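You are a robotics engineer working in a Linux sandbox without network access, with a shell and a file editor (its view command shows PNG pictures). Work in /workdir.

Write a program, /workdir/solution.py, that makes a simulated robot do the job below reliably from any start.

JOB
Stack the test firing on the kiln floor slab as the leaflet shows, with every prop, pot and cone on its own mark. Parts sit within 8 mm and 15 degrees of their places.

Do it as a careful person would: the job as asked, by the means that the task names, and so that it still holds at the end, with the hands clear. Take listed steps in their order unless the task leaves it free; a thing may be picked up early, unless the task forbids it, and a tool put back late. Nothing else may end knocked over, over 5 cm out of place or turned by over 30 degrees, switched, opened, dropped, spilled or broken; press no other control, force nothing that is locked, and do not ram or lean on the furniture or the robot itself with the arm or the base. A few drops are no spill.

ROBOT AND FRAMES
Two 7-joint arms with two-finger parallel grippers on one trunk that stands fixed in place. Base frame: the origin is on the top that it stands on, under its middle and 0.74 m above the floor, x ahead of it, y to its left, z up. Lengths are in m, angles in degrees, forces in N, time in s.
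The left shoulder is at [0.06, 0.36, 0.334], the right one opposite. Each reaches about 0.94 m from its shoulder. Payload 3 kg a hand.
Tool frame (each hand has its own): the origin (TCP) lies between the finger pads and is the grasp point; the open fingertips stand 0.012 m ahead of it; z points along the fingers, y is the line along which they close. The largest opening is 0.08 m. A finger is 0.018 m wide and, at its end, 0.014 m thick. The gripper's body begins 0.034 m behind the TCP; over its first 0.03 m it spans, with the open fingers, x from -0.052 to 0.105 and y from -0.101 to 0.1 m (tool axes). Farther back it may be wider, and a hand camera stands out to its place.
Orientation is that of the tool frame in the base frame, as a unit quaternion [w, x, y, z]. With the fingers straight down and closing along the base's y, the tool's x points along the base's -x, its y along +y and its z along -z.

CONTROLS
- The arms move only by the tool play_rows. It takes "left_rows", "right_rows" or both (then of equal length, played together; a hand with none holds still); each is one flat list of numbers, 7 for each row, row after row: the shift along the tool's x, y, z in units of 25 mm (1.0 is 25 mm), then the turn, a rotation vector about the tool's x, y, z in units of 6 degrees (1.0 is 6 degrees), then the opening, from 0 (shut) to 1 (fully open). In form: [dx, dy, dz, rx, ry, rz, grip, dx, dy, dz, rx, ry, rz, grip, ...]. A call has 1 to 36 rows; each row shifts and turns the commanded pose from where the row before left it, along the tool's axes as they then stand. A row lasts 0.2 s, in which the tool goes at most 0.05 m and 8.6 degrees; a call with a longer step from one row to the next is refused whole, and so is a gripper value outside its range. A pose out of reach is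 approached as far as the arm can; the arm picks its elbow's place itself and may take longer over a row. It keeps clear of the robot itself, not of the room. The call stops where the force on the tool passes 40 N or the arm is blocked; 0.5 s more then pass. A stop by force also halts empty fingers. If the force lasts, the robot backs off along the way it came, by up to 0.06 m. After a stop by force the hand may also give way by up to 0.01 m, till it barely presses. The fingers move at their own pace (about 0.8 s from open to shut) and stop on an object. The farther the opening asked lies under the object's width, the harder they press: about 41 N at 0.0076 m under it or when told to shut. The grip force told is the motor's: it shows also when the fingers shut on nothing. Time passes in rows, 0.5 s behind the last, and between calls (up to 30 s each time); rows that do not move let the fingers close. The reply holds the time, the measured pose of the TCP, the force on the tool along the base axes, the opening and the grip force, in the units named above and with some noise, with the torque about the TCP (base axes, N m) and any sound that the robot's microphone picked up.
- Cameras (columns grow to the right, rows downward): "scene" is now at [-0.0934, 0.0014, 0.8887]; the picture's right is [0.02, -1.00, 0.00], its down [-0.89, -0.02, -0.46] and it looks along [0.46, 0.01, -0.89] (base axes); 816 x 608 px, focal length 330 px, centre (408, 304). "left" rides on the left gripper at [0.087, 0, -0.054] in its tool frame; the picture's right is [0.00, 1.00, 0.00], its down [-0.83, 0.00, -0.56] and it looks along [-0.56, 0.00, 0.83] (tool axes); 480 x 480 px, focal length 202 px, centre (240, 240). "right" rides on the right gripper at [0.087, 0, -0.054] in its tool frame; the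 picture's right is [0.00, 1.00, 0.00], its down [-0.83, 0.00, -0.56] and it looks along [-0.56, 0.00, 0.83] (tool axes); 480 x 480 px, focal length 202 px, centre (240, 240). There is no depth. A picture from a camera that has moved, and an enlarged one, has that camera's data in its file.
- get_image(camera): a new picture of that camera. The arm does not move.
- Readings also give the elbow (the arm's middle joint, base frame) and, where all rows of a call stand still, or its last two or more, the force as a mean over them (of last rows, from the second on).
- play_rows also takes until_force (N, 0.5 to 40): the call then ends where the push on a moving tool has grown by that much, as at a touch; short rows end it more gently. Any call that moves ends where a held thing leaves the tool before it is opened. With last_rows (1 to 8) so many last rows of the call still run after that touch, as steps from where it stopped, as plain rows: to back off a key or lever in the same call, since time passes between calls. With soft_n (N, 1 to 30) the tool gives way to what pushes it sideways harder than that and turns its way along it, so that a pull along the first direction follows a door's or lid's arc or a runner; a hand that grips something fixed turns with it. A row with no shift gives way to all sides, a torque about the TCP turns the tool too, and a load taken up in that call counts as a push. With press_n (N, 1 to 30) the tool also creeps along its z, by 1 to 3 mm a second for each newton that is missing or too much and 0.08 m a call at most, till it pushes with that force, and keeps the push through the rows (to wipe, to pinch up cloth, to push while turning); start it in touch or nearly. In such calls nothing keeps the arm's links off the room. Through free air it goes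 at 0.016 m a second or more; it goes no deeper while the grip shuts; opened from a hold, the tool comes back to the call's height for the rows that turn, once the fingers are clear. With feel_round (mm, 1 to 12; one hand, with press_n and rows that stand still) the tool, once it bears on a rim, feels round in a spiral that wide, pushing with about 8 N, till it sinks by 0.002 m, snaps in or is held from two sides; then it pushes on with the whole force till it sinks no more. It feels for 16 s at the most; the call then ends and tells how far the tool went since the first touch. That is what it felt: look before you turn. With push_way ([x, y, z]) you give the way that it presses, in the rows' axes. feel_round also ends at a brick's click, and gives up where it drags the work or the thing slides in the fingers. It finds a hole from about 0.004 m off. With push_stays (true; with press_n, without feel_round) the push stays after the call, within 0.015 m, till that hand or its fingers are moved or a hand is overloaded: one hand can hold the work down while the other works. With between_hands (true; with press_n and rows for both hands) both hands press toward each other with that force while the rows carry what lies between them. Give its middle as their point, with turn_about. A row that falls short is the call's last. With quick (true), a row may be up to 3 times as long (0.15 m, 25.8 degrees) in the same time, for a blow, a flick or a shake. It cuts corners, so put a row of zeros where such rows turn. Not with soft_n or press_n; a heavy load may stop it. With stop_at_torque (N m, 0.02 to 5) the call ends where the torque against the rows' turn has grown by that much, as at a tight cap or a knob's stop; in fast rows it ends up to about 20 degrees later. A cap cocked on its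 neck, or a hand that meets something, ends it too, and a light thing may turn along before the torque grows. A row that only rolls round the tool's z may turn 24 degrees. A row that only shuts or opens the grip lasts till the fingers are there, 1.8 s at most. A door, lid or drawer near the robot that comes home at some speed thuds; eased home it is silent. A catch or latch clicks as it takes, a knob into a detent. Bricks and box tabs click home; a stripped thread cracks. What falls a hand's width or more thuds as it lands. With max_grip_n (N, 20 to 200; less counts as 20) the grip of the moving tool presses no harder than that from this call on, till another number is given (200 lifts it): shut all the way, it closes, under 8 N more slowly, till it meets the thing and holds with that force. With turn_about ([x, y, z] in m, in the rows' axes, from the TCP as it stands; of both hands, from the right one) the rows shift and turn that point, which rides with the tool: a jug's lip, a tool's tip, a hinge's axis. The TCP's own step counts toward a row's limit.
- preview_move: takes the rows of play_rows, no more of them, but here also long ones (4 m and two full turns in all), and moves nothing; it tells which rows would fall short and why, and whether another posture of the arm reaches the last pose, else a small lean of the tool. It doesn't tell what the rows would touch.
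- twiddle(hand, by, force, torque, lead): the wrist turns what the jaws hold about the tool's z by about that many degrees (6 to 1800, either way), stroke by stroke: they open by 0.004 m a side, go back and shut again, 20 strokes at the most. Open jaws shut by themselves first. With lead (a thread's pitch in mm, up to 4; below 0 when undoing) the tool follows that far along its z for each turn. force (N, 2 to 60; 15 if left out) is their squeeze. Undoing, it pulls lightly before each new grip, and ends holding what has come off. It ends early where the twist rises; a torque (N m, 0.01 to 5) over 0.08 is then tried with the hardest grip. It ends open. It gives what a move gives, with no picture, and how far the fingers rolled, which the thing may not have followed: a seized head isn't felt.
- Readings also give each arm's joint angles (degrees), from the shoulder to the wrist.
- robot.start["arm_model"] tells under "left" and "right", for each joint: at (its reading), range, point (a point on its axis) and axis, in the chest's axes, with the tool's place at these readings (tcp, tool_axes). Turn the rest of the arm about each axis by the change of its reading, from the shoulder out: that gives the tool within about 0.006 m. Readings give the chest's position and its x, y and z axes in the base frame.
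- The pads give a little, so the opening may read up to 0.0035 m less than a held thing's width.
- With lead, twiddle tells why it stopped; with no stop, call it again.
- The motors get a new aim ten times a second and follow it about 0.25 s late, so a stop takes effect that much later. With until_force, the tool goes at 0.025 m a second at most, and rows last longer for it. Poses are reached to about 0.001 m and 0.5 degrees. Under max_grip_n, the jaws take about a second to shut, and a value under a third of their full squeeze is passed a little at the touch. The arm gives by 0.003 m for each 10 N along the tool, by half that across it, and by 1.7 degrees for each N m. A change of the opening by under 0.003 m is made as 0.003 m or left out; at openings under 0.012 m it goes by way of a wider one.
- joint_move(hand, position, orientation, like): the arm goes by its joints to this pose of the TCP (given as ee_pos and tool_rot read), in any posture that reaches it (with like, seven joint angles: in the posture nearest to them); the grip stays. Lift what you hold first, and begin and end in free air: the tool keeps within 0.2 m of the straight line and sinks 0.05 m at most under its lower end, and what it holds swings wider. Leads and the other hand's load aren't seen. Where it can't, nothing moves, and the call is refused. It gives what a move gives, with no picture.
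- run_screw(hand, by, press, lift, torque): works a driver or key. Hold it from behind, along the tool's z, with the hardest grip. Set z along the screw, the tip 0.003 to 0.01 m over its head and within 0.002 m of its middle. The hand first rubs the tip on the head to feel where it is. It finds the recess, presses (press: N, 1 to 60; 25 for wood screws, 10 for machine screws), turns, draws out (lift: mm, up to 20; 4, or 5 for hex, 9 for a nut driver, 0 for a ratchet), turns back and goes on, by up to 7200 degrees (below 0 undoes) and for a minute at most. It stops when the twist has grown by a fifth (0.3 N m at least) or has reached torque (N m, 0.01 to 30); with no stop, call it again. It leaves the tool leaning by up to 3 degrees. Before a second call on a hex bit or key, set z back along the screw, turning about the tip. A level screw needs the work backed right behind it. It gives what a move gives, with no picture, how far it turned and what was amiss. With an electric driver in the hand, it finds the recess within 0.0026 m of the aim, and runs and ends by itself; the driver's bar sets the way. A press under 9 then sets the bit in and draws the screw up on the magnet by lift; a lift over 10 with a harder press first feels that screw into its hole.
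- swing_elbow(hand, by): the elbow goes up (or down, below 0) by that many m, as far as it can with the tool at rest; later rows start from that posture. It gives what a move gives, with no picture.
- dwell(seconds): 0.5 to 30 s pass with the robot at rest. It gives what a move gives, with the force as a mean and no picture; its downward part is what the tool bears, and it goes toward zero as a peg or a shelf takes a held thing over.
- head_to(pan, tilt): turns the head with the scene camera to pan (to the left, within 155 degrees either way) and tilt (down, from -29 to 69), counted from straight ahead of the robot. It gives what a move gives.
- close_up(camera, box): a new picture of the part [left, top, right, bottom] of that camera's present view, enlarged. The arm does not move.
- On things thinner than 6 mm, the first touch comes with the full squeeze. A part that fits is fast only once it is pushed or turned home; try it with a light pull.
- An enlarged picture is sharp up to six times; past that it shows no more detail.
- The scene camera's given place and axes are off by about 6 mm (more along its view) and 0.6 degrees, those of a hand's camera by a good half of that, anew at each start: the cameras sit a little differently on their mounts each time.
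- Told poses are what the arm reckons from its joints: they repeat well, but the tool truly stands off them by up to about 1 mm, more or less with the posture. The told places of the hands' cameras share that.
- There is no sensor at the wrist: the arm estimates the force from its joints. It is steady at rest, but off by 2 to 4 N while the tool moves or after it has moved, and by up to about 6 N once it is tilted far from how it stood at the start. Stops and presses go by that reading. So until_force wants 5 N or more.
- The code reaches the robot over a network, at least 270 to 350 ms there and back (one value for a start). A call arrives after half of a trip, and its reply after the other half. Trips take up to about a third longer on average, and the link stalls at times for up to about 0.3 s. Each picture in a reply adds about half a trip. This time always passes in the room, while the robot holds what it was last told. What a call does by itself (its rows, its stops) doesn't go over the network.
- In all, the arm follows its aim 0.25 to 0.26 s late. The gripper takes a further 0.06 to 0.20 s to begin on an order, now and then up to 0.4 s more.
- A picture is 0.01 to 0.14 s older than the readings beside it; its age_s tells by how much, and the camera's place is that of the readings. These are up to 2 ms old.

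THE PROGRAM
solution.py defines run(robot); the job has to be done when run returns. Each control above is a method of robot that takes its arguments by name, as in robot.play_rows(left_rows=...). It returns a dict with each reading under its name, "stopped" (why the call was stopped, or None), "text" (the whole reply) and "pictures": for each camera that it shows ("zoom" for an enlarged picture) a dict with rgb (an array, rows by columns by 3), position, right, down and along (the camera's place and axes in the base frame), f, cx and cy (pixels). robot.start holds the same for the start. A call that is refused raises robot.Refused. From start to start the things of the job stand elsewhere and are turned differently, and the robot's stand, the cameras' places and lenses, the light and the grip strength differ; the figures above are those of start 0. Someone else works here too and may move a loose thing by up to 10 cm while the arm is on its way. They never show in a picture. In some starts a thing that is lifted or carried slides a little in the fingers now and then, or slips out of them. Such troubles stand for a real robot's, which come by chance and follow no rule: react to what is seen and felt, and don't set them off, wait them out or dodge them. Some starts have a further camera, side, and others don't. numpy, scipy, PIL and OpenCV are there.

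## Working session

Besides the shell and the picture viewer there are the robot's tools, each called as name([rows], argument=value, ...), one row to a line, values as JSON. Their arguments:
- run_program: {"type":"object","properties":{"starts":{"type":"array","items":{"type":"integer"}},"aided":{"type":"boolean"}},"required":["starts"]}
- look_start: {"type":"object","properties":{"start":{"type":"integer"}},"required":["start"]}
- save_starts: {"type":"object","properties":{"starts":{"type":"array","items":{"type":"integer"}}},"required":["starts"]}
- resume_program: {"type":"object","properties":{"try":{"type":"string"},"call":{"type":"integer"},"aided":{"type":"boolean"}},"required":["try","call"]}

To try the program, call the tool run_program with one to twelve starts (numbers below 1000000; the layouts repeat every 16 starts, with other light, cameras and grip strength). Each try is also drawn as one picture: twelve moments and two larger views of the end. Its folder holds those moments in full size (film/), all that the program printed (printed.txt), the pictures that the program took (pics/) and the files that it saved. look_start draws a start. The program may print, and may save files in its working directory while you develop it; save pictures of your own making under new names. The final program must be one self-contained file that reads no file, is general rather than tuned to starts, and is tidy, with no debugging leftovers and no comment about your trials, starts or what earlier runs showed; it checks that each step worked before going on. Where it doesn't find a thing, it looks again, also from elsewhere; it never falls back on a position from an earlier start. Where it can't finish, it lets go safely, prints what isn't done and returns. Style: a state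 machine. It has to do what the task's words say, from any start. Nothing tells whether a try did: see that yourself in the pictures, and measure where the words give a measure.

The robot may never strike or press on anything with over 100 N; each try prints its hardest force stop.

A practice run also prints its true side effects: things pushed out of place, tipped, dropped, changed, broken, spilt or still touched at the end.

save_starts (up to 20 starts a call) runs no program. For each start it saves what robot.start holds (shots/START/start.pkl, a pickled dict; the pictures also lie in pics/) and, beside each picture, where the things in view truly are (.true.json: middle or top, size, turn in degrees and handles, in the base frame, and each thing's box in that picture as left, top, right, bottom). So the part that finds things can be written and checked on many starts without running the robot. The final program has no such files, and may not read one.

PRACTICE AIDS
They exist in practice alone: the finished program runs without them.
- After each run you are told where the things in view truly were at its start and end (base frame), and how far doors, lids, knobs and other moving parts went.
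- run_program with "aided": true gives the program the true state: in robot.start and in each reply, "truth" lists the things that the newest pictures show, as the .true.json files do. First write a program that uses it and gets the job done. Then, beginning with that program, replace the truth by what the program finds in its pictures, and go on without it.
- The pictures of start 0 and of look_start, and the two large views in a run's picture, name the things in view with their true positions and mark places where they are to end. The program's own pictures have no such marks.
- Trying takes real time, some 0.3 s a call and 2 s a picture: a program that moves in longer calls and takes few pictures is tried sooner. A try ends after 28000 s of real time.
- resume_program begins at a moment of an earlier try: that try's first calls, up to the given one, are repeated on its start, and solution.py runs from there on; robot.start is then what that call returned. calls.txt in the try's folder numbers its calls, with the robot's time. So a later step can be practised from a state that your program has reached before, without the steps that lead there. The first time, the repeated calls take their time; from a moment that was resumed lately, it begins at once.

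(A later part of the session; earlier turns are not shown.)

```bash
cd /workdir && cat src/4_arms.py src/5_planner.py
```

```text
# ---------------------------------------------------------------- arms

DOWN = np.diag([-1.0, 1.0, -1.0])
UPPER_ARM, FOREARM, WRIST = np.array([[0.0825, 0, 0.316], [-0.0825, 0, 0.384], [-0.088, 0, 0.207]])
# The joints are kept in these ranges, clear of their stops and of the stretched elbow and wrist.
JOINT_LOW, JOINT_HIGH = np.array([[-110, -80, -90, 45, -150, 14, -200], [110, 88, 90, 167, 150, 168, 110]], float)
HAND_FOCAL, HAND_PIXELS = 202, 480
PARKING = (0.535, 0.5, 0.42)

Hand = namedtuple("Hand", "body fingers skin")


class Setback(Exception):
    """A step did not work out; the job recovers from it and tries again."""


@lru_cache(maxsize=None)
def hand_model(opening_mm):
    """The gripper in its tool frame, each part drawn out backward over the way it comes in."""
    def part(points):
        return Solid(np.vstack([points, points - [0, 0, 65]]) * MM)

    def across(section, half):
        return part(np.array([[x, y, z] for x, z in section for y in (-half, half)], float))

    body = [across([(-21, -34), (21, -34), (-32, -100), (32, -100)], 102),
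            across([(99, -53), (115, -73), (76, -68), (25, -90)], 17),
            across([(-55, -49), (-20, -49)], 17),
            across([(-48, -100), (48, -100)], 48)]
    fingers = [Solid(np.array([[x, side * (opening_mm / 2 + y), z] for y, z in section for x in (-9, 9)]) * MM)
               for side in (-1, 1) for section in ([(0, 12), (14.5, 12), (14.5, -34), (0, -34)],
                                                   [(14.5, -6), (26.5, -25), (26.5, -34), (10, -34)])]
    skin = np.vstack([solid.ribs(0.01) for solid in fingers] + [solid.ribs(0.025) for solid in body])
    return Hand(body, fingers, skin)


class Link:
    """The robot and its latest readings."""

    def __init__(self, robot):
        self.robot, self.readings = robot, dict(robot.start)

    def call(self, control, **arguments):
        try:
            reply = getattr(self.robot, control)(**arguments)
        except self.robot.Refused as refusal:
            raise Setback(f"{control} was refused ({refusal})") from refusal
        self.readings.update(reply)
        return reply


class Arm:
    """One arm with its gripper and camera."""

    def __init__(self, link, name):
        self.link, self.name = link, name
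        self.side = 1 if name == "left" else -1
        self.signs = np.where(np.arange(7) % 2, 1, -self.side)
        self.shoulder = np.add(link.readings["chest position"], link.readings["arm_model"][name]["point"][0])
        self.camera = Camera()
        self.offsets = []
        self.grip = 1.0

    @property
    def tool(self):
        w, *vector = self.link.readings[self.name + "_tool_rot"]
        return pose(self.link.readings[self.name + "_ee_pos"], Rotation.from_quat([*vector, w]).as_matrix())

    @property
    def joints(self):
        return np.array(self.link.readings[self.name + "_joint angles"])

    @property
    def width(self):
        return self.link.readings[self.name + "_width"]

    def is_at(self, target):
        return length(apply(self.tool - target, 0.1 * np.eye(3))).max() < 4 * MM

    def forward(self, joints):
        """The elbow's and the wrist's place and the tool's pose at these joint angles."""
        turns = [turn(Y if k % 2 else Z, joints[..., k] * self.signs[k]) for k in range(7)]
        upper = turns[0] @ turns[1] @ turns[2]
        hand = upper @ turns[3] @ turns[4] @ turns[5]
        elbow = self.shoulder + upper @ UPPER_ARM
        wrist = elbow + upper @ turns[3] @ FOREARM
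        return elbow, wrist, pose(wrist + hand @ WRIST, hand @ turns[6])

    def posture(self, tools):
        """The joint angles for these tool poses, with the elbow straight up."""
        along, closing = tools[..., :3, 2], tools[..., :3, 1]
        flange = tools[..., :3, 3] - WRIST[2] * along - self.shoulder
        upper, fore = length(UPPER_ARM), length(FOREARM)
        forearm = unit(flange * [1, 1, 0]) - 0.3 * Z
        for _ in range(8):
            wrist = flange + WRIST[0] * unit(forearm - dot(forearm, along)[..., None] * along)
            span = np.clip(length(wrist), fore - upper + MM, fore + upper - MM)
            lean = angle(wrist, Z) - angle(UPPER_ARM, Z) - np.degrees(np.arccos((upper ** 2 + span ** 2 - fore ** 2) / (2 * upper * span)))
            bend = angle(UPPER_ARM, FOREARM) + np.degrees(np.arccos((span ** 2 - upper ** 2 - fore ** 2) / (2 * upper * fore)))
            axes = turn(Z, heading(wrist)) @ turn(Y, lean + bend)
            forearm = axes[..., 2]
        hinge = unit(np.cross(forearm, along))
        twist = np.degrees(np.arctan2(-dot(hinge, axes[..., 0]), dot(hinge, axes[..., 1])))
        roll = np.degrees(np.arctan2(-dot(closing, np.cross(hinge, along)), dot(closing, hinge)))
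        joints = np.stack([heading(wrist), lean, 0 * lean, bend, twist, angle(forearm, along), roll], -1) * self.signs
        return wrap(joints, (JOINT_LOW + JOINT_HIGH) / 2)

    def strain(self, joints, tools):
        """A cost that grows near the ends of the joints' ranges; infinite where the pose isn't reached."""
        spare = np.minimum(joints - JOINT_LOW, JOINT_HIGH - joints)
        reached = (spare > 0).all(-1) & (distance(self.forward(joints)[2], tools) < 2 * MM)
        return np.where(reached, 0.3 * (np.clip(1 - spare / 15, 0, 1) ** 2).sum(-1), np.inf)

    @cached_property
    def column(self):
        solid = Solid(np.vstack([circle(self.shoulder * [1, 1, share], 0.085)[::6, :3] for share in (0, 1.2)]))
        return Obstacle(solid, solid.corners, 0.02)

    def station(self, place):
        """The pose at a place, mirrored for the right arm, in which the camera overlooks the table."""
        return pose(np.multiply(place, (1, self.side, 1)), DOWN @ turn(Y, 20))

    @cached_property
    def parked(self):
        """This arm, when parked, as obstacles for the other."""
        elbow, wrist, tool = self.forward(self.posture(self.station(PARKING)))
        solids = [Solid(padded(np.array(ends), 0.08)) for ends in ((self.shoulder, elbow), (elbow, wrist))]
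        solids.append(Solid(np.vstack([apply(tool, hand_model(80).skin), padded(wrist[None], 0.08)])))
        return [Obstacle(solid, solid.corners, 0.03) for solid in solids] + [self.column]

    def crowding(self, joints, tools, opening, obstacles, load=np.empty((0, 3))):
        """For each posture, a cost that grows near the table and the obstacles; infinite within their margins."""
        hand = hand_model(round(opening / MM))
        points = apply(tools, np.vstack([hand.skin, load]))
        low, high = points.min(1), points.max(1)
        elbow, wrist, _ = self.forward(joints)
        flange = tools[:, :3, 3] - WRIST[2] * tools[:, :3, 2]
        links = np.concatenate([np.linspace(elbow, wrist, 9, axis=1), np.linspace(wrist, flange, 3, axis=1)], 1)
        rooms = [low[:, 2] - 1.5 * MM]
        for solid, skin, margin in obstacles:
            room = solid.gap(links).min(1) - 0.08
            limit = max(margin, 0) + 0.02
            close = ((low < solid.high + limit) & (high > solid.low - limit)).all(1)
            if close.any():
                local = apply(inverse(tools[close]), skin)
                room[close] = np.min([room[close], solid.least_gap(points[close], limit)]
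                                     + [part.least_gap(local, limit) for part in hand.body + hand.fingers], 0)
            rooms.append(room - margin)
        rooms, softness = np.transpose(rooms), np.minimum([0] + [one.margin for one in obstacles], 0)
        return np.where(rooms > 0, 1.5 * np.maximum(1 - (rooms + softness) / 0.015, 0) ** 2, np.inf).sum(1)

    def play(self, steps, **options):
        rows = [float(value) for step in steps for value in (*step, self.grip)]
        return self.link.call("play_rows", **{self.name + "_rows": rows}, **options)["stopped"]

    def open(self, opening):
        self.grip = min(opening / 0.08, 1.0)
        self.play(np.zeros((2, 6)))

    def shut(self, force):
        self.grip = 0.0
        self.play(np.zeros((2, 6)), max_grip_n=force)

    def glide(self, target, step=0.015, **options):
        """Moves the tool straight to a pose, by so much in each row; tells whether it got there."""
        change = inverse(self.tool) @ target
        spin = Rotation.from_matrix(change[:3, :3]).as_rotvec(degrees=True)
        count = int(np.clip(np.ceil(max(length(change[:3, 3]) / step, length(spin) / 4)), 1, 34))
        shifts = turn(unit(spin), -length(spin) * np.arange(count) / count) @ change[:3, 3]
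        steps = [[*shift / count / 0.025, *spin / count / 6] for shift in shifts]
        stopped = self.play(steps + [[0] * 6], **options)
        if stopped or distance(self.tool, target) > 1.2 * MM: note("glide", stopped, (self.tool - target)[:3, 3] / MM)  #D
        return not stopped and distance(self.tool, target) < 4 * MM

    def move(self, target, step=0.015, **options):
        if not self.glide(target, step, **options):
            raise Setback(f"the {self.name} hand was stopped on its way")

    def swing_to(self, joints):
        """Moves by the joints, which keeps the elbow where it was planned; if refused, follows the same way by rows."""
        target = self.forward(joints)[2]
        *vector, w = Rotation.from_matrix(target[:3, :3]).as_quat().tolist()
        try:
            stopped = self.link.call("joint_move", hand=self.name, position=target[:3, 3].tolist(),
                                     orientation=[w, *vector], like=joints.tolist())["stopped"]
        except Setback:
            note("REFUSED", joints, self.joints)  #D
            stopped = not all(map(self.glide, self.forward(spaced(self.joints, joints, 25)[1:])[2]))
        if stopped or np.abs(self.joints - joints).max() > 3: note("swing", stopped, joints, self.joints)  #D
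        if stopped or distance(self.tool, target) > 0.01:
            raise Setback(f"the {self.name} arm was stopped on its way")

    def enlarge(self, left, top, size):
        box = [int(left), int(top), int(left + size), int(top + size)]
        picture = self.link.call("close_up", camera=self.name, box=box)["pictures"]["zoom"]
        self.offsets.append((told_pose(picture) @ inverse(CAMERA_ON_TOOL) - self.tool)[:3, 3])
        self.camera.offset = np.median(self.offsets, 0)
        return picture

    def look(self, points):
        """An enlarged view that takes in these points."""
        local = apply(inverse(self.tool @ CAMERA_ON_TOOL @ self.camera.mount), points)
        pixels = np.clip(local[:, :2] / np.maximum(local[:, 2:], 0.01) * HAND_FOCAL + HAND_PIXELS / 2, 0, HAND_PIXELS)
        size = int(np.clip(np.ptp(pixels, axis=0).max(), HAND_PIXELS / 6, HAND_PIXELS))
        left, top = np.clip((pixels.min(0) + pixels.max(0) - size) / 2, 0, HAND_PIXELS - size).astype(int)
        return View(self.enlarge(left, top, size), self.camera, self.width)

    def overview(self):
        """A wide view in fine detail, put together from four enlargements."""
        self.open(0.08)
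        tiles = [self.enlarge(left, top, 160) for top in (0, 156) for left in (82, 238)]
        return View(stitch(tiles), self.camera, self.width)


# ---------------------------------------------------------------- planning

PAD_CENTRE = 3.3 * MM
STAND_OFF = pose(-0.065 * Z)
LIFT = 0.045
HEADINGS = np.arange(0, 360, 15)
PITCHES = (0, -15, 15, -30, 30, -38, 38, -45, 45, -52, 52)
# Heights above the foot, in mm, at which the pads take a round part; the best comes first.
GRIP_HEIGHTS = {"blue": (25, 30, 15), "green": (18.7, 24), "yellow": (21, 26, 14), "red": (32, 35, 17),
                "prop": (43, 17, 50, 10), **{colour: (22.5, 25) for colour, _ in CONE_HOLES}}
# How far the hand may lean when it sets a part on its mark.
MARK_PITCH = {"holder": 15, **{colour: 0 for colour, _ in CONE_HOLES}}

Grip = namedtuple("Grip", "point closing width opening cost")
Transfer = namedtuple("Transfer", "arm thing grip grasp goal mark pitch cost")
Route = namedtuple("Route", "start joints")


def cheapest(ways):
    return min(filter(None, ways), key=lambda way: way.cost, default=None)


def grips(thing):
    """Where the fingers can take a thing as it lies, in the thing's own frame."""
    shape, up = thing.shape, thing.pose[2, :3]
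    spokes = turn(Z, HEADINGS) @ X
    if thing.kind == "shelf":
        # One finger goes into the hole and the other to the rim.
        return [Grip(0.0465 * out + Z * z * MM, sign * out, 0.059, 0.069, cost)
                for out in spokes for sign in (-1, 1) for z, cost in ((-3.3, 0), (6.5, 3))]
    if thing.kind == "holder":
        # The highest grip keeps the fingertips above a board that lies close by.
        flat = [Grip(np.array([0, y, np.copysign(z, up[2] + 0.7)]) * MM, sign * X, 0.028, 0.038, abs(y) / 30 + cost)
                for y in (0, -15, 15, -32, 32) for z, cost in ((3.7, 0), (6.5, 2), (11.8, 4)) for sign in (-1, 1)]
        edgewise = [Grip((y * Y + x * up[0] * X) * MM, sign * Z, 0.016, 0.026, x / 5)
                    for y in (-38, 0, 38) for x in (5, 11, 16) for sign in (-1, 1)]
        return [grip for grip in flat + edgewise if abs(grip.closing @ up) < 0.6]
    lying = abs(up[2]) < 0.7
    closings = [sign * unit(np.cross(Z, up)) for sign in (-1, 1)] if lying else spokes
    found = []
    for (rank, height), above, play in product(enumerate(GRIP_HEIGHTS[thing.kind]), (0, 4, 8) if lying else (0,), (10, 5)):
        z = height * MM - shape.height / 2
        width = 2 * shape.radius_at(z + np.arange(-8, 9) * MM).max()
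        found += [Grip(Z * z + above * MM * unit(up * [1, 1, 0]), closing, width, 2 * shape.radius + play * MM,
                       1.2 * rank + (above / 6) ** 2 + 2 * (play < 10)) for closing in closings]
    return found


def quarter_turns(thing, rotation):
    """How many quarter turns about the fingers' axis it takes to set a thing upright."""
    up = rotation[2]
    if up[2] > 0.7 or (thing.kind == "prop" and up[2] < -0.7):
        return 0
    return 1 if (up[2] > -0.7 if thing.shape.round else abs(up[1]) > 0.7) else 2


def at_rest(thing, rotation):
    """The nearest rotation in which a thing can be put down."""
    up = rotation[2]
    if thing.shape.round and abs(up[2]) < 0.7:
        wanted = unit(up * [1, 1, 0]) + Z * np.tan(np.radians(thing.shape.lean))
    else:
        axis = 2 if thing.shape.round else np.abs(up).argmax()
        wanted = np.eye(3)[axis] * np.sign(up[axis])
    return swing(rotation @ wanted, Z) @ rotation


class Planner:
    """Chooses grasps, places to put things down, and paths."""

    def __init__(self, table, arms):
        self.table, self.arms = table, arms

    def costs(self, arm, thing, tools, opening):
        """What speaks against each tool pose for taking or leaving a thing; infinite if it can't be used."""
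        joints = arm.posture(tools)
        costs = arm.strain(joints, tools)
        for nearby in (tools @ STAND_OFF, shifted(tools, 2 * LIFT * Z)):
            other = arm.posture(nearby)
            costs += arm.strain(other, nearby) + np.where(np.abs(other - joints).max(1) > 45, np.inf, 0)
        usable = np.isfinite(costs) & (tools[:, 2, 2] < -0.3)
        if usable.any():
            obstacles, eyes = self.surroundings(arm, thing), (tools[usable] @ CAMERA_ON_TOOL)[:, :3, 3]
            costs[usable] += (arm.crowding(joints[usable], tools[usable], opening, obstacles)
                              + sum(one.solid.hides(tools[usable, :3, 3], eyes) for one in obstacles))
        return np.where(usable, costs, np.inf)

    def picks(self, thing):
        """The usable ways to take a thing, cheapest first."""
        found = {}
        options = grips(thing)
        for arm, opening in product(self.arms, {grip.opening for grip in options}):
            choices = list(product([grip for grip in options if grip.opening == opening], PITCHES))
            closing = np.array([grip.closing for grip, _ in choices]) @ thing.pose[:3, :3].T
            up = (thing.pose[:3, :3] @ at_rest(thing, thing.pose[:3, :3]).T)[:, 2] if not quarter_turns(thing, thing.pose) else Z
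            sideways = unit(np.cross(closing, -up))
            rotations = np.stack([sideways, closing, np.cross(sideways, closing)], -1) @ turn(Y, [pitch for _, pitch in choices])
            tools = pose(apply(thing.pose, np.array([grip.point for grip, _ in choices])), rotations) @ pose(-PAD_CENTRE * Z)
            skin = apply(inverse(tools), thing.skin)
            clear = np.min([part.least_gap(skin, 0.01) for part in hand_model(0).body], 0) > 2 * MM
            costs = np.full(len(tools), np.inf)
            costs[clear] = self.costs(arm, thing, tools[clear], opening)
            costs += np.abs(arm.posture(tools) - arm.joints).sum(1) / 1000
            for (grip, pitch), tool, cost in zip(choices, tools, costs):
                cost += grip.cost + (pitch / 30) ** 2
                spun = thing.shape.round and abs(thing.pose[2, 2]) >= 0.7
                key = (arm, pitch, opening, *grip.point, *(() if spun else grip.closing))
                if cost < (found[key].cost if key in found else np.inf):
                    found[key] = Transfer(arm, thing, grip, inverse(thing.pose) @ tool, None, None, pitch, cost)
        return sorted(found.values(), key=lambda pick: pick.cost)

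    def releases(self, pick, goals):
        """The usable ways to leave a thing that was taken in this way at one of the goals, cheapest first."""
        costs = pick.cost + self.costs(pick.arm, pick.thing, shifted(goals @ pick.grasp, 2 * MM * Z), pick.grip.opening)
        return [pick._replace(cost=costs[k], goal=goals[k]) for k in np.argsort(costs) if np.isfinite(costs[k])]

    def onto_mark(self, pick, mark):
        """The best way to bring a thing that was taken in this way onto a mark, or None."""
        thing, goal = pick.thing, self.table.goal(mark)
        rotations = turn(Z, HEADINGS) @ at_rest(thing, thing.pose[:3, :3]) if thing.shape.round else goal[None, :3, :3]
        placed = Thing(thing.kind, goal)
        if any(overlap(placed, other, 1 * MM) for other in self.table.loose(thing, *self.table.seated())):
            return None
        return cheapest(self.releases(pick._replace(mark=mark), pose(goal[:3, 3], rotations)))

    def spots(self, thing, avoid=None):
        """Flat, free places between the things on the table, the roomiest first."""
        table, reach = self.table, max(thing.shape.radius, thing.shape.height / 2)
        solids = [solid for solid in table.blockers(thing) if solid.high[2] > 0.012]
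        top = Solid(np.vstack([one.skin for one in (table.slab, *table.boards)] + [table.leaflet.solid.corners]))
        places = table.places(top, 0.02, thing)
        ring = circle(Z, reach + 0.015)[:, :3]
        flat = np.ptp(table.level((places[:, None] + ring).reshape(-1, 3), thing).reshape(len(places), -1), axis=1) < 2 * MM
        room = np.min([solid.gap(places + 5 * MM * Z) for solid in solids], 0)
        handy = np.min([np.abs(length((places - arm.shoulder)[:, :2]) - 0.5) for arm in self.arms], 0)
        usable = flat & (places[:, 2] < 0.012) & (room > reach + 0.02)
        if avoid is not None:
            usable &= length((places - avoid)[:, :2]) > 0.13
        chosen = []
        for place in places[usable][np.argsort((0.2 * handy - room)[usable])]:
            if len(chosen) < 8 and all(length(place - other) > 0.045 for other in chosen):
                chosen.append(place)
        return np.reshape(chosen, (-1, 3))

    def onto_spots(self, pick, rotation, spots):
        """The usable ways to put a thing down on a free spot, resting as in this rotation."""
        thing = pick.thing
        if thing is self.table.shelf:
            spots = self.table.shelf_home[None, :3, 3] - Z * thing.shape.height / 2
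        rotation = at_rest(thing, rotation)
        goals = pose(spots[:, None] + Z * thing.shape.rest_height(rotation), turn(Z, HEADINGS[::2]) @ rotation)
        return self.releases(pick._replace(mark=None), goals.reshape(-1, 4, 4)) if len(spots) else []

    def stagings(self, thing, picks, turns, avoid=None):
        """Unlike ways to a free spot that bring a thing so many quarter turns (0 or 1) nearer to upright."""
        rotation, spots = thing.pose[:3, :3], self.spots(thing, avoid)
        turned = ((pick, rotation @ turn(pick.grip.closing, by)) for pick in picks for by in {90 * turns, -90 * turns})
        ways = (self.onto_spots(pick, after, spots) for pick, after in turned
                if quarter_turns(thing, after) == quarter_turns(thing, rotation) - turns)
        chosen = []
        for way in sorted((way for some in islice(filter(None, ways), 8) for way in some), key=lambda way: way.cost):
            if all(distance(way.goal, other.goal) > 0.1 or thing.shape.twist(way.goal, other.goal) > 50 for other in chosen):
                chosen.append(way)
        return chosen

    def plan(self, thing, mark, detours=1):
        """The next transfer on a thing's way to a mark: onto it, or to a spot where it can be taken better."""
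        picks, start = self.picks(thing), thing.pose
        fallen = quarter_turns(thing, start) > 0
        best = None
        for pick in [] if fallen else picks:
            if abs(pick.pitch) <= MARK_PITCH.get(thing.kind, 30) and (best is None or pick.cost < best.cost):
                best = cheapest([best, self.onto_mark(pick, mark)])

        def with_onward(way, detours_left):
            thing.put(way.goal)
            onward = self.plan(thing, mark, detours_left)
            thing.put(start)
            return onward and way._replace(cost=way.cost + onward.cost)

        for turns in [1] * fallen + [0] * detours:
            if best is None:
                ways = (with_onward(way, detours - (turns == 0)) for way in self.stagings(thing, picks, turns)[:8])
                best = cheapest(islice(filter(None, ways), 3))
        return best

    def aside(self, thing, avoid):
        """A transfer that takes a thing, or what lies on it, well away from a pose; or None."""
        thing = self.table.topmost(thing)
        return cheapest(self.stagings(thing, self.picks(thing), 0, avoid[:3, 3]))

    def next_transfer(self, mark):
        """What to move next so that a mark is filled: its part, or something that is in the way."""
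        table, spares = self.table, self.table.spares(mark)
        strays = [thing for thing in table.strays() if thing is not spares[0]]
        neighbours = sorted(table.loose(spares[0], *table.seated()), key=lambda other: distance(other.pose, spares[0].pose))
        ways = chain((self.aside(thing, table.slab.pose) for thing in strays),
                     (self.plan(thing, mark) if table.topmost(thing) is thing else self.aside(thing, thing.pose) for thing in spares),
                     (self.aside(other, spares[0].pose) for other in neighbours if distance(other.pose, spares[0].pose) < 0.12))
        return next(filter(None, ways), None)

    def delivery(self, held, origin):
        """The way to leave a thing as it now sits in the hand: at its goal, else on a free spot or where it was."""
        way = self.onto_mark(held, held.mark) if held.mark else cheapest(self.releases(held, held.goal[None]))
        if way:
            return way._replace(goal=way.goal if held.mark else held.goal)
        ways = self.onto_spots(held, held.goal[:3, :3], self.spots(held.thing))
        return cheapest(ways or self.releases(held._replace(mark=None), origin[None]))

    def vantage(self, arm, frame, yaw, pitch, away):
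        """A free tool pose, near this yaw from a frame's own, from which the camera sees its origin clear of the fingers."""
        yaws = heading(frame[:3, 0]) + yaw + np.array(sorted(range(-60, 61, 10), key=abs))
        choices = grid((away, away + 0.07), (pitch, pitch / 3), yaws)
        sight = choices[:, :1] * (turn(Y, -12) @ Z) + CAMERA_ON_TOOL[:3, 3]
        tools = pose(frame[:3, 3], turn(Z, choices[:, 2]) @ DOWN @ turn(Y, choices[:, 1])) @ pose(-sight)
        joints = arm.posture(tools)
        free = (arm.strain(joints, tools) < 0.2) & (arm.crowding(joints, tools, 0.08, self.surroundings(arm)) == 0)
        if not free.any():
            raise Setback(f"the {arm.name} hand has no room to look at the slab")
        return tools[free.argmax()]

    def other(self, arm):
        return self.arms[arm is self.arms[0]]

    def surroundings(self, arm, *but):
        return self.table.obstacles(*but) + self.other(arm).parked + [arm.column]

    def route(self, arm, target, held=None):
        """The lowest clear way to a pose: straight up, across by the joints, and straight down."""
        obstacles = self.surroundings(arm, held)
        load = apply(inverse(arm.tool), np.vstack([held.skin, held.skin - 0.012 * Z])) if held else np.empty((0, 3))
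        best, least = None, np.inf
        for floor in (0.0, 0.12, 0.15, 0.18, 0.21, 0.25, 0.3, 0.36, 0.42):
            start, end = (shifted(frame, Z * max(floor - frame[2, 3], 0)) for frame in (arm.tool, target))
            first, last = arm.joints + wrap(arm.posture(start) - arm.posture(arm.tool)), arm.posture(end)
            if not np.isfinite(arm.strain(last, end)):
                continue
            joints = np.linspace(first, last, 2 + int(np.abs(last - first).max() / 5 + distance(start, end) / 0.012))
            cost = arm.crowding(joints, arm.forward(joints)[2], arm.width, obstacles, load).max()
            if cost < 0.7 * least:
                legs = 1 + int(np.abs(last - first)[:6].max() / 70)
                best, least = Route(start, np.linspace(first, last, legs + 1)[1:]), cost
            if least == 0:
                break
        note("route", arm.name, best and best.start[2, 3], least)  #D
        if best is None:
            raise Setback(f"no clear way was found for the {arm.name} arm")
        return best
```

```bash
cd /workdir && sed -n 338,346p src/1_shapes.py && sed -n 1,80p src/2_vision.py && cat src/7_dev.py src/8_drop.py dev/edit.py && cat dev/lib.py && ls dev runs | head -150
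```

```text
                    [(0, 4), (5.9, 4.1), (6.4, 47)], "green", foot=5.2),
    "yellow": Turned([(14.1, 0), (16.9, 5.2), (17, 29.6), (13.5, 35.2), (14.5, 42)],
                     [(0, 4), (10.4, 4.1), (10.9, 42)], "yellow", foot=5.2),
    "red": Turned([(12.7, 0), (13.8, 5.4), (17.6, 27.7), (19, 27.8), (19.2, 38)],
                  [(0, 4), (11, 4.1), (15.8, 38)], "red", foot=5.4, lean=9),
    **{colour: Turned(CONE_PROFILE, None, colour) for colour, _ in CONE_HOLES},
}


# ---------------------------------------------------------------- vision

# Hue, greatest departure from it, and least and greatest saturation, with the slab as white.
COLOURS = {
    "blue": (223, 20, 0.4, 1), "green": (123, 28, 0.3, 1), "teal": (181, 22, 0.22, 1),
    "yellow": (47, 10, 0.64, 1), "red": (357, 12, 0.54, 1), "pink": (346, 22, 0.18, 0.54),
    "clay": (17, 15, 0.4, 0.9), "wood": (40, 22, 0.12, 0.6), "cloth": (30, 18, 0.51, 1),
    "white": (0, 180, 0, 0.22), "grey": (0, 180, 0, 0.2),
}
CAMERA_ON_TOOL = pose((0.087, 0, -0.054), turn(Y, -34.2) @ turn(Z, 90))

# How far a fit may move a pose: along x, y, z in m and about them in radians.
FREE = np.array([0.01, 0.01, 0.01, 0.3, 0.3, 0.3])
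TIPPING = np.array([0.01, 0.01, 0.001, 0.3, 0.3, 0.3])
SLIDING = np.array([0.01, 0.01, 1e-6, 1e-5, 1e-5, 0.3])
SINKING = np.array([5e-5, 0.01, 0.01, 0.3, 0.002, 0.3])

Sighting = namedtuple("Sighting", "pose edges colour seen")
Edges = namedtuple("Edges", "points pixels normals weights offsets clearness scale share")


def finger_solids(tool, opening):
    """The parts of a gripper that stand in its own camera's view."""
    parts = [grid((-0.021, 0.021), (-0.1, 0.1), (-0.07, -0.034))]
    for side in (-1, 1):
        for section in ([(0, 12), (15, 12), (15, -6), (0, -6)],
                        [(6, -6), (15, -6), (27, -25), (27, -36), (10, -36), (10, -23)]):
            parts.append(np.array([[x * MM, side * (opening / 2 + y * MM), z * MM]
                                   for y, z in section for x in (-9.5, 9.5)]))
    return [Solid(apply(tool, part)) for part in parts]


def told_pose(picture):
    axes = np.array([picture["right"], picture["down"], picture["along"]]).T
    return pose(picture["position"], Rotation.from_matrix(axes).as_matrix())


class Camera:
    """What is learnt about a hand's camera: how it sits, and what white looks like."""

    def __init__(self):
        self.mount = np.eye(4)
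        self.offset = np.zeros(3)
        self.white = np.ones(3, np.float32)


class View:
    """A picture from a hand's camera, with the means to project into it."""

    def __init__(self, picture, camera, opening):
        self.picture, self.camera, self.opening = picture, camera, opening
        self.told = shifted(told_pose(picture), -camera.offset)
        self.tool = self.told @ inverse(CAMERA_ON_TOOL)
        self.frame = self.told @ camera.mount
        self.eye = self.frame[:3, 3]
        self.focal = picture["f"]
        self.centre = np.array([picture["cx"], picture["cy"]]) - 0.5
        self.size = np.array(picture["rgb"].shape[1::-1])
        self.gripper = finger_solids(self.tool, opening)
        self.cache = {}

    def renewed(self):
        return View(self.picture, self.camera, self.opening)

    def project(self, points, frame=None):
        frame = self.frame if frame is None else frame
        local = (points - frame[:3, 3]) @ frame[:3, :3]
        return local[..., :2] * (self.focal / np.maximum(local[..., 2:], 1e-3)) + self.centre

    def shows(self, points, blockers=(), border=3):
        pixels = self.project(points)
        shown = ((pixels > border) & (pixels < self.size - 1 - border)).all(1)
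        for solid in [*self.gripper, *blockers]:
            corners = self.project(solid.corners)
            near = shown & ((pixels > corners.min(0) - 9) & (pixels < corners.max(0) + 9)).all(1)
            if near.any():
                shown[near] = ~solid.hides(points[near], self.eye)
        return shown

    @cached_property


import time as _time, pickle as _pickle
_DEV = {"job": None, "log": None, "truth": {}, "calls": 0, "pics": 0, "echo": False}
_KEY = {'slab': 'slab', 'prop': 'prop', 'shelf': 'shelf', 'green': 'green', 'blue': 'blue', 'red': 'red', 'yellow brush': 'yellow', 'holder': 'holder', 'pink': 'pink', 'white': 'white', 'teal': 'teal'}


def _fmt(a):
    if isinstance(a, Sighting):
        return f"<{_fmt(a.pose)} e{a.edges:.2f} c{a.colour:.2f} s{a.seen:.2f}>"
    if isinstance(a, Transfer):
        return f"<{a.arm.name} {a.thing.kind} cost {a.cost:.1f} pitch {a.pitch} at {_fmt(a.grip.point / MM)} open {a.grip.opening / MM:.0f} goal {_fmt(a.goal)} {'MARK' if a.mark else 'spot'}>"
    if isinstance(a, np.ndarray) and a.shape == (4, 4):
        t = angle(a[:3, 2], Z)
        return f"({a[0, 3] / MM:.1f} {a[1, 3] / MM:.1f} {a[2, 3] / MM:.1f} yaw{heading(a[:3, 0]):.0f} tilt{t:.1f}" + (f"@{heading(a[:3, 2]):.0f})" if t > 3 else ")")
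    if isinstance(a, (np.ndarray, list)):
        return "[" + " ".join(f"{x:.1f}" for x in np.ravel(a)) + "]"
    if isinstance(a, (float, np.floating)):
        return f"{a:.2f}"
    return str(a)


def note(*a):
    line = f"{_DEV['job'] and round(_DEV['job'].arms[0].link.readings['t'])} c{_DEV['calls']} p{_DEV['pics']} " + " ".join(map(_fmt, a))
    if _DEV["echo"]:
        print(line)
    elif _DEV["job"]:
        _DEV["log"] = _DEV["log"] or open("log.txt", "w")
        print(line, file=_DEV["log"], flush=True)


def enter(job, state):
    _DEV["job"] = job
    note("==", state.name)
    if job.arms[0].link.readings["t"] > 1700 or job.setbacks > 8:
        job.setbacks = 99
    if state.name in ("CHOOSE", "RECOVER", "TAKE_STOCK", "CARRY"):
        t = job.table
        _DEV.setdefault("states", []).append(dict(call=_DEV["calls"], state=state.name, poses=[(x.kind, x.pose) for x in (t.slab, *t.parts, *t.boards)],
            fixed=[o and (o.solid.corners, o.skin, o.margin) for o in (t.leaflet, t.cloth, None)], home=t.shelf_home,
            cams=[dict(vars(a.camera)) for a in job.arms], readings={k: v for k, v in job.arms[0].link.readings.items() if k not in ("pictures",)}))
        _pickle.dump(_DEV["states"], open("states.pkl", "wb"))


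def error(thing, frame):
    if frame is None or not _DEV["truth"]:
        return ""
    c = [t for t in _DEV["truth"] if next((v for k, v in _KEY.items() if k in t["name"]), None) == thing.kind]
    if not c:
        return "ERR ?"
    t = min(c, key=lambda t: length(frame[:3, 3] - t["centre"]))
    return f"ERR{_fmt((frame[:3, 3] - t['centre']) / MM)} tilt {t.get('tilt', 0)}"


_call = Link.call


def _logged(self, control, **arguments):
    _DEV["calls"] += 1
    reply = _call(self, control, **arguments)
    if control == "close_up":
        _DEV["pics"] += 1
        _DEV.setdefault("widths", {})[_DEV["pics"]] = self.readings[arguments["camera"] + "_width"]
    if reply.get("truth"):
        names = {t["name"] for t in reply["truth"]}
        _DEV["truth"] = list(reply["truth"]) + [t for t in _DEV["truth"] if t["name"] not in names or "prop" in t["name"]][:60]
    return reply


Link.call = _logged


import os as _os, re as _re
_PLANS = [dict(teal=-0.01, pink=-0.4), dict(shelf=0.35, white=-0.85), dict(holder=0.5, red=0.7), dict(white=-0.3, prop=-0.9),
          dict(blue=-0.9, teal=0.7, yellow=0.9), dict(shelf=0.85, pink=-0.01), dict(shelf=0.6, holder=0.7)]
_m = _re.search(r"start(\d+)", _os.getcwd())
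_swing = Arm.swing_to


def _dropping(self, joints):
    job = _DEV["job"]
    if "drops" not in _DEV:
        k = int(_m[1]) if _m else int(abs(self.link.robot.start["left_ee_pos"][0]) * 1e4)
        _DEV["drops"] = dict(_PLANS[k % len(_PLANS)])
        note("DROPS", _os.getcwd(), _DEV["drops"])
    if job.origin is not None and self is job.transfer.arm and job.transfer.thing.kind in _DEV["drops"]:
        f = _DEV["drops"].pop(job.transfer.thing.kind)
        if f:
            _swing(self, self.joints + abs(f) * (joints - self.joints))
        if f < 0:
            self.glide(shifted(self.tool, 0.03 * Z))
            for by in (-38, 38):
                T = self.tool @ pose(rotation=turn(Y, by))
                if abs(self.posture(T) - self.posture(self.tool)).max() < 80 and np.isfinite(self.strain(self.posture(T), T)):
                    self.glide(T)
                    break
        note("DROP", job.transfer.thing.kind, f, self.tool)
        self.open(self.width + 5 * MM)
        self.shut(20)
        raise Setback("dropped on purpose")
    _swing(self, joints)


Arm.swing_to = _dropping
def sub(f,a,b):
    import glob
    f=glob.glob(f'/workdir/src/{f}*.py')[0] if len(str(f))==1 else f
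    s=open(f).read(); assert s.count(a)==1,(f,a,s.count(a)); open(f,'w').write(s.replace(a,b))
import pickle,time,sys,glob,os
from sol import *
import sol
from sol import _fmt as fmt, _DEV as DEV
from PIL import Image
np.set_printoptions(suppress=True,precision=2,linewidth=200)
KEY={'slab':'slab','prop':'prop','shelf':'shelf','green':'green','blue':'blue','red':'red','yellow brush':'yellow','holder':'holder','pink':'pink','white':'white','teal':'teal','board':'board','leaflet':'leaflet'}
def truths(T):
    out=[]
    for t in T:
        for k,v in KEY.items():
            if k in t['name']:
                if not any(o[0]==v and length(o[1][:3,3]-t['centre'])<0.005 for o in out):
                    out.append((v,pose(t['centre'],turn(Z,t['yaw']-90)),t.get('tilt',0)))
                break
    return out
def draw(view,items,scale=1,blockers=()):
    im=cv2.resize(np.clip(view.picture['rgb'],0,255).astype(np.uint8),None,fx=scale,fy=scale,interpolation=cv2.INTER_CUBIC)
    for shape,T in items:
        rows,P,n=view.trace(shape,T); ok=view.shows(P,blockers)
        for u in (view.project(P[ok])+.5)*scale-.5: cv2.circle(im,(int(u[0]*16),int(u[1]*16)),14,(255,0,255),-1,cv2.LINE_AA,4)
    return im
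def sheet(ims,cols,out='dev/m.jpg',size=None):
    if size: ims=[cv2.resize(i,(size,size),interpolation=cv2.INTER_AREA) for i in ims]
    ims=list(ims)+[ims[0]*0]*(-len(ims)%cols)
    Image.fromarray(np.vstack([np.hstack(ims[i:i+cols]) for i in range(0,len(ims),cols)])).save(out,quality=90)
def cal_cam(pics,slabT,verbose=False):
    cam=Camera()
    cam.offset=np.median([(told_pose(p)@inverse(CAMERA_ON_TOOL))[:3,3]-t for p,t in pics],axis=0)
    T=calibrate([View(p,cam,0.08) for p,t in pics],slabT); e=0
    if verbose: print(cam.mount[:3,3]*1000,np.degrees(Rotation.from_matrix(cam.mount[:3,:3]).as_rotvec()),(T-slabT)[:3,3]*1000,e*1000,cam.white)
    return cam

def survey(s,cal=True):
    D=pickle.load(open(f'runs/007_start{s}/data.pkl','rb'))
    TT=truths(D['truth']); slab=[t for t in TT if t[0]=='slab'][0][1]
    cams={h:cal_cam([(p,t[0]) for hh,p,t in D['cal'] if hh==h]+[({**p,'rgb':even(p['rgb'])},t[0]) for hh,p,t in D['survey'] if hh==h and cal!=2],slab) if cal else Camera() for h in ('left','right')}
    V=[]
    for h,p,t in sorted(D['survey'],key=lambda x:-x[2][0][1]):
        r=p['rgb']; V.append(View({**p,'rgb':even(r)},cams[h],0.08))
    return V,TT

def even(r):
    r=r.astype(np.float32)+1; L=np.log(r).mean(2)
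    d=[L[:480,479]-L[:480,480],L[480:,479]-L[480:,480],L[479,:480]-L[480,:480],L[479,480:]-L[480,480:]]
    w=np.array([1/(np.percentile(x,80)-np.percentile(x,20)+1e-3) for x in d])**2
    A=np.array([[-1,1,0,0],[0,0,-1,1],[-1,0,1,0],[0,-1,0,1.]])
    g=np.exp(np.linalg.lstsq(A*w[:,None],np.array([np.median(x) for x in d])*w,rcond=1e-9)[0])
    return r*np.kron(g.reshape(2,2),np.ones((480,480)))[...,None].astype(np.float32)
def pack(t):
    return dict(poses=[(x.kind, x.pose) for x in (t.slab, *t.parts, *t.boards)],fixed=[o and (o.solid.corners, o.skin, o.margin) for o in (t.leaflet, t.cloth, None)], home=t.shelf_home)
def unpack(d):
    W=Table()
    for t,(k,T) in zip([W.slab,*W.parts],d['poses']): t.put(T)
    W.boards=[Thing(k,T) for k,T in d['poses'][13:]]
    W.leaflet,W.cloth,W.battens=[o and Obstacle(Solid(o[0]),o[1],o[2]) for o in d['fixed']]; W.shelf_home=d['home']
    W.battens=[Thing("batten", W.shelf_home @ pose([0, y, -0.014])).obstacle() for y in (-0.03, 0.03) if W.shelf_home is not None]
    return W
def table(s):
    f=f'dev/table{s}.pkl'
    if not os.path.exists(f):
        V,TT=survey(s); W=Table(); W.seek(W.slab,V,WORKSPACE); W.find_leaflet(V); W.find_cloth(V); W.take_stock(V,False)
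        pickle.dump(pack(W),open(f,'wb'))
    return unpack(pickle.load(open(f,'rb')))
class Fake:
    def __init__(s,start): s.start=start
def planner(W,readings):
    L=Link(Fake(readings)); arms=[Arm(L,'left'),Arm(L,'right')]; return Planner(W,arms)
def teleport(arm,T):
    R=arm.link.readings; *v,w=Rotation.from_matrix(T[:3,:3]).as_quat()
    R[arm.name+'_ee_pos']=T[:3,3].copy(); R[arm.name+'_tool_rot']=[w,*v]; R[arm.name+'_joint angles']=arm.posture(T)
def crop(v,sh,T,n=60):
    im=draw(v,[(sh,T)],2); u=np.clip(v.project(T[:3,3]),n,v.size-n).astype(int)*2
    return im[u[1]-2*n:u[1]+2*n,u[0]-2*n:u[0]+2*n]

import json
class Run:
    def __init__(s,d):
        s.d=f'runs/{d}'; s.states=pickle.load(open(s.d+'/states.pkl','rb')); s.log=open(s.d+'/log.txt').read().splitlines()
    def pic(s,n):
        f=sorted(glob.glob(f'{s.d}/pics/*_zoom.png'),key=lambda f:int(f.split('/')[-1][:-9]))[n-1]; p=json.load(open(f[:-3]+'json')); p['rgb']=np.array(Image.open(f).convert('RGB')); return p
    def state(s,call): return [x for x in s.states if x['call']<=call][-1]
    def view(s,n,hand,width):
        c=Camera(); vars(c).update(s.states[-1]['cams'][hand=='right']); return View(s.pic(n),c,width)
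    def table(s,call): return unpack(s.state(call))
import re
def parse(l):
    m=re.search(r'<\((\S+) (\S+) (\S+) yaw(\S+) tilt([\d.]+)(?:@(\S+))?\)',l); v=[float(x or 0) for x in m.groups()]
    T=pose(np.array(v[:3])*MM,turn(Z,v[5])@turn(Y,v[4] if m[6] else 0)@turn(Z,v[3]-v[5]))
    e=re.search(r'ERR\[(.*?)\]',l); return T,(e and np.array(e[1].split(),float)*MM)
def events(R,word,kinds=None):
    arm=None
    for l in R.log:
        w=l.split()
        if w[3]=='transfer' and w[4]!='None': arm=w[4][1:]; op=float(w[w.index('open')+1])*MM
        if w[3]=='width': wd=float(w[4])*MM
        if w[3]==word and (kinds is None or w[4] in kinds): yield dict(kind=w[4],arm=arm,call=int(w[1][1:]),p=int(w[2][1:]),open=wd if word in('follow','realign') else op,line=l)
def collect(pattern,word,kinds):
    S=[]
    for d in sorted(glob.glob(f'runs/{pattern}')):
        R=Run(d[5:])
        for e in events(R,word,kinds):
            T,err=parse(e['line'])
            if err is not None and length(err)<.006: S.append({**e,'run':d[5:],'T':shifted(T,-err),'tilt':float(e['line'].split()[-1]),'view':R.view(e['p'],e['arm'],e['open'])})
    return S
def run_survey(R,first=1):
    V=[]
    for k in range(4):
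        p=stitch([R.pic(first+4*k+i) for i in range(4)]); c=Camera(); vars(c).update(R.states[-1]['cams'][p['position'][1]<0]); V.append(View(p,c,.08))
    return V
dev:
all0.jpg
all1.jpg
base.py
cal.pkl
cones.pkl
cones.py
e1.py
edit.py
fail_013_start3_holder.pkl
fail_013_start4_red.pkl
fail_014_start10_yellow.pkl
fail_014_start15_green.pkl
fail_015_start14_holder.pkl
fail_015_start1_green.pkl
fail_015_start23_yellow.pkl
lib.py
m.jpg
m2.jpg
mont.py
o1.txt
o2.txt
obs.pkl
plot.py
show.py
sol.py
sol_013.py
sol_014.py
sol_015.py
t1.py
t10.py
t11.py
t12.py
t13.py
t14.py
t15.py
t16.py
t17.py
t18.py
t19.py
t2.py
t20.py
t21.py
t3.py
t4.py
t5.py
t6.py
t7.py
t8.py
t9.py
table0.pkl
table1.pkl
table10.pkl
table13.pkl
table14.pkl
table4.pkl
table5.pkl
table6.pkl
table7.pkl
table9.pkl

runs:
002_start9
003_start9
004_start9
006_start2
007_start0
007_start1
007_start10
007_start13
007_start14
007_start4
007_start5
007_start6
007_start7
007_start9
008_start19
008_start3
008_start35
008_start51
009_start8
010_start3
011_start10
011_start19
011_start3
011_start9
012_start9
013_start0
013_start10
013_start19
013_start3
013_start4
013_start9
014_start1
014_start10
014_start11
014_start12
014_start13
014_start14
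014_start15
014_start2
014_start5
014_start6
014_start7
014_start8
015_start1
015_start12
015_start14
015_start2
015_start23
015_start29
015_start5
016_start11
016_start12
016_start27
016_start3
016_start35
016_start51
016_start8
017_start10
017_start12
017_start14
017_start18
017_start51
017_start6
017_start8
```

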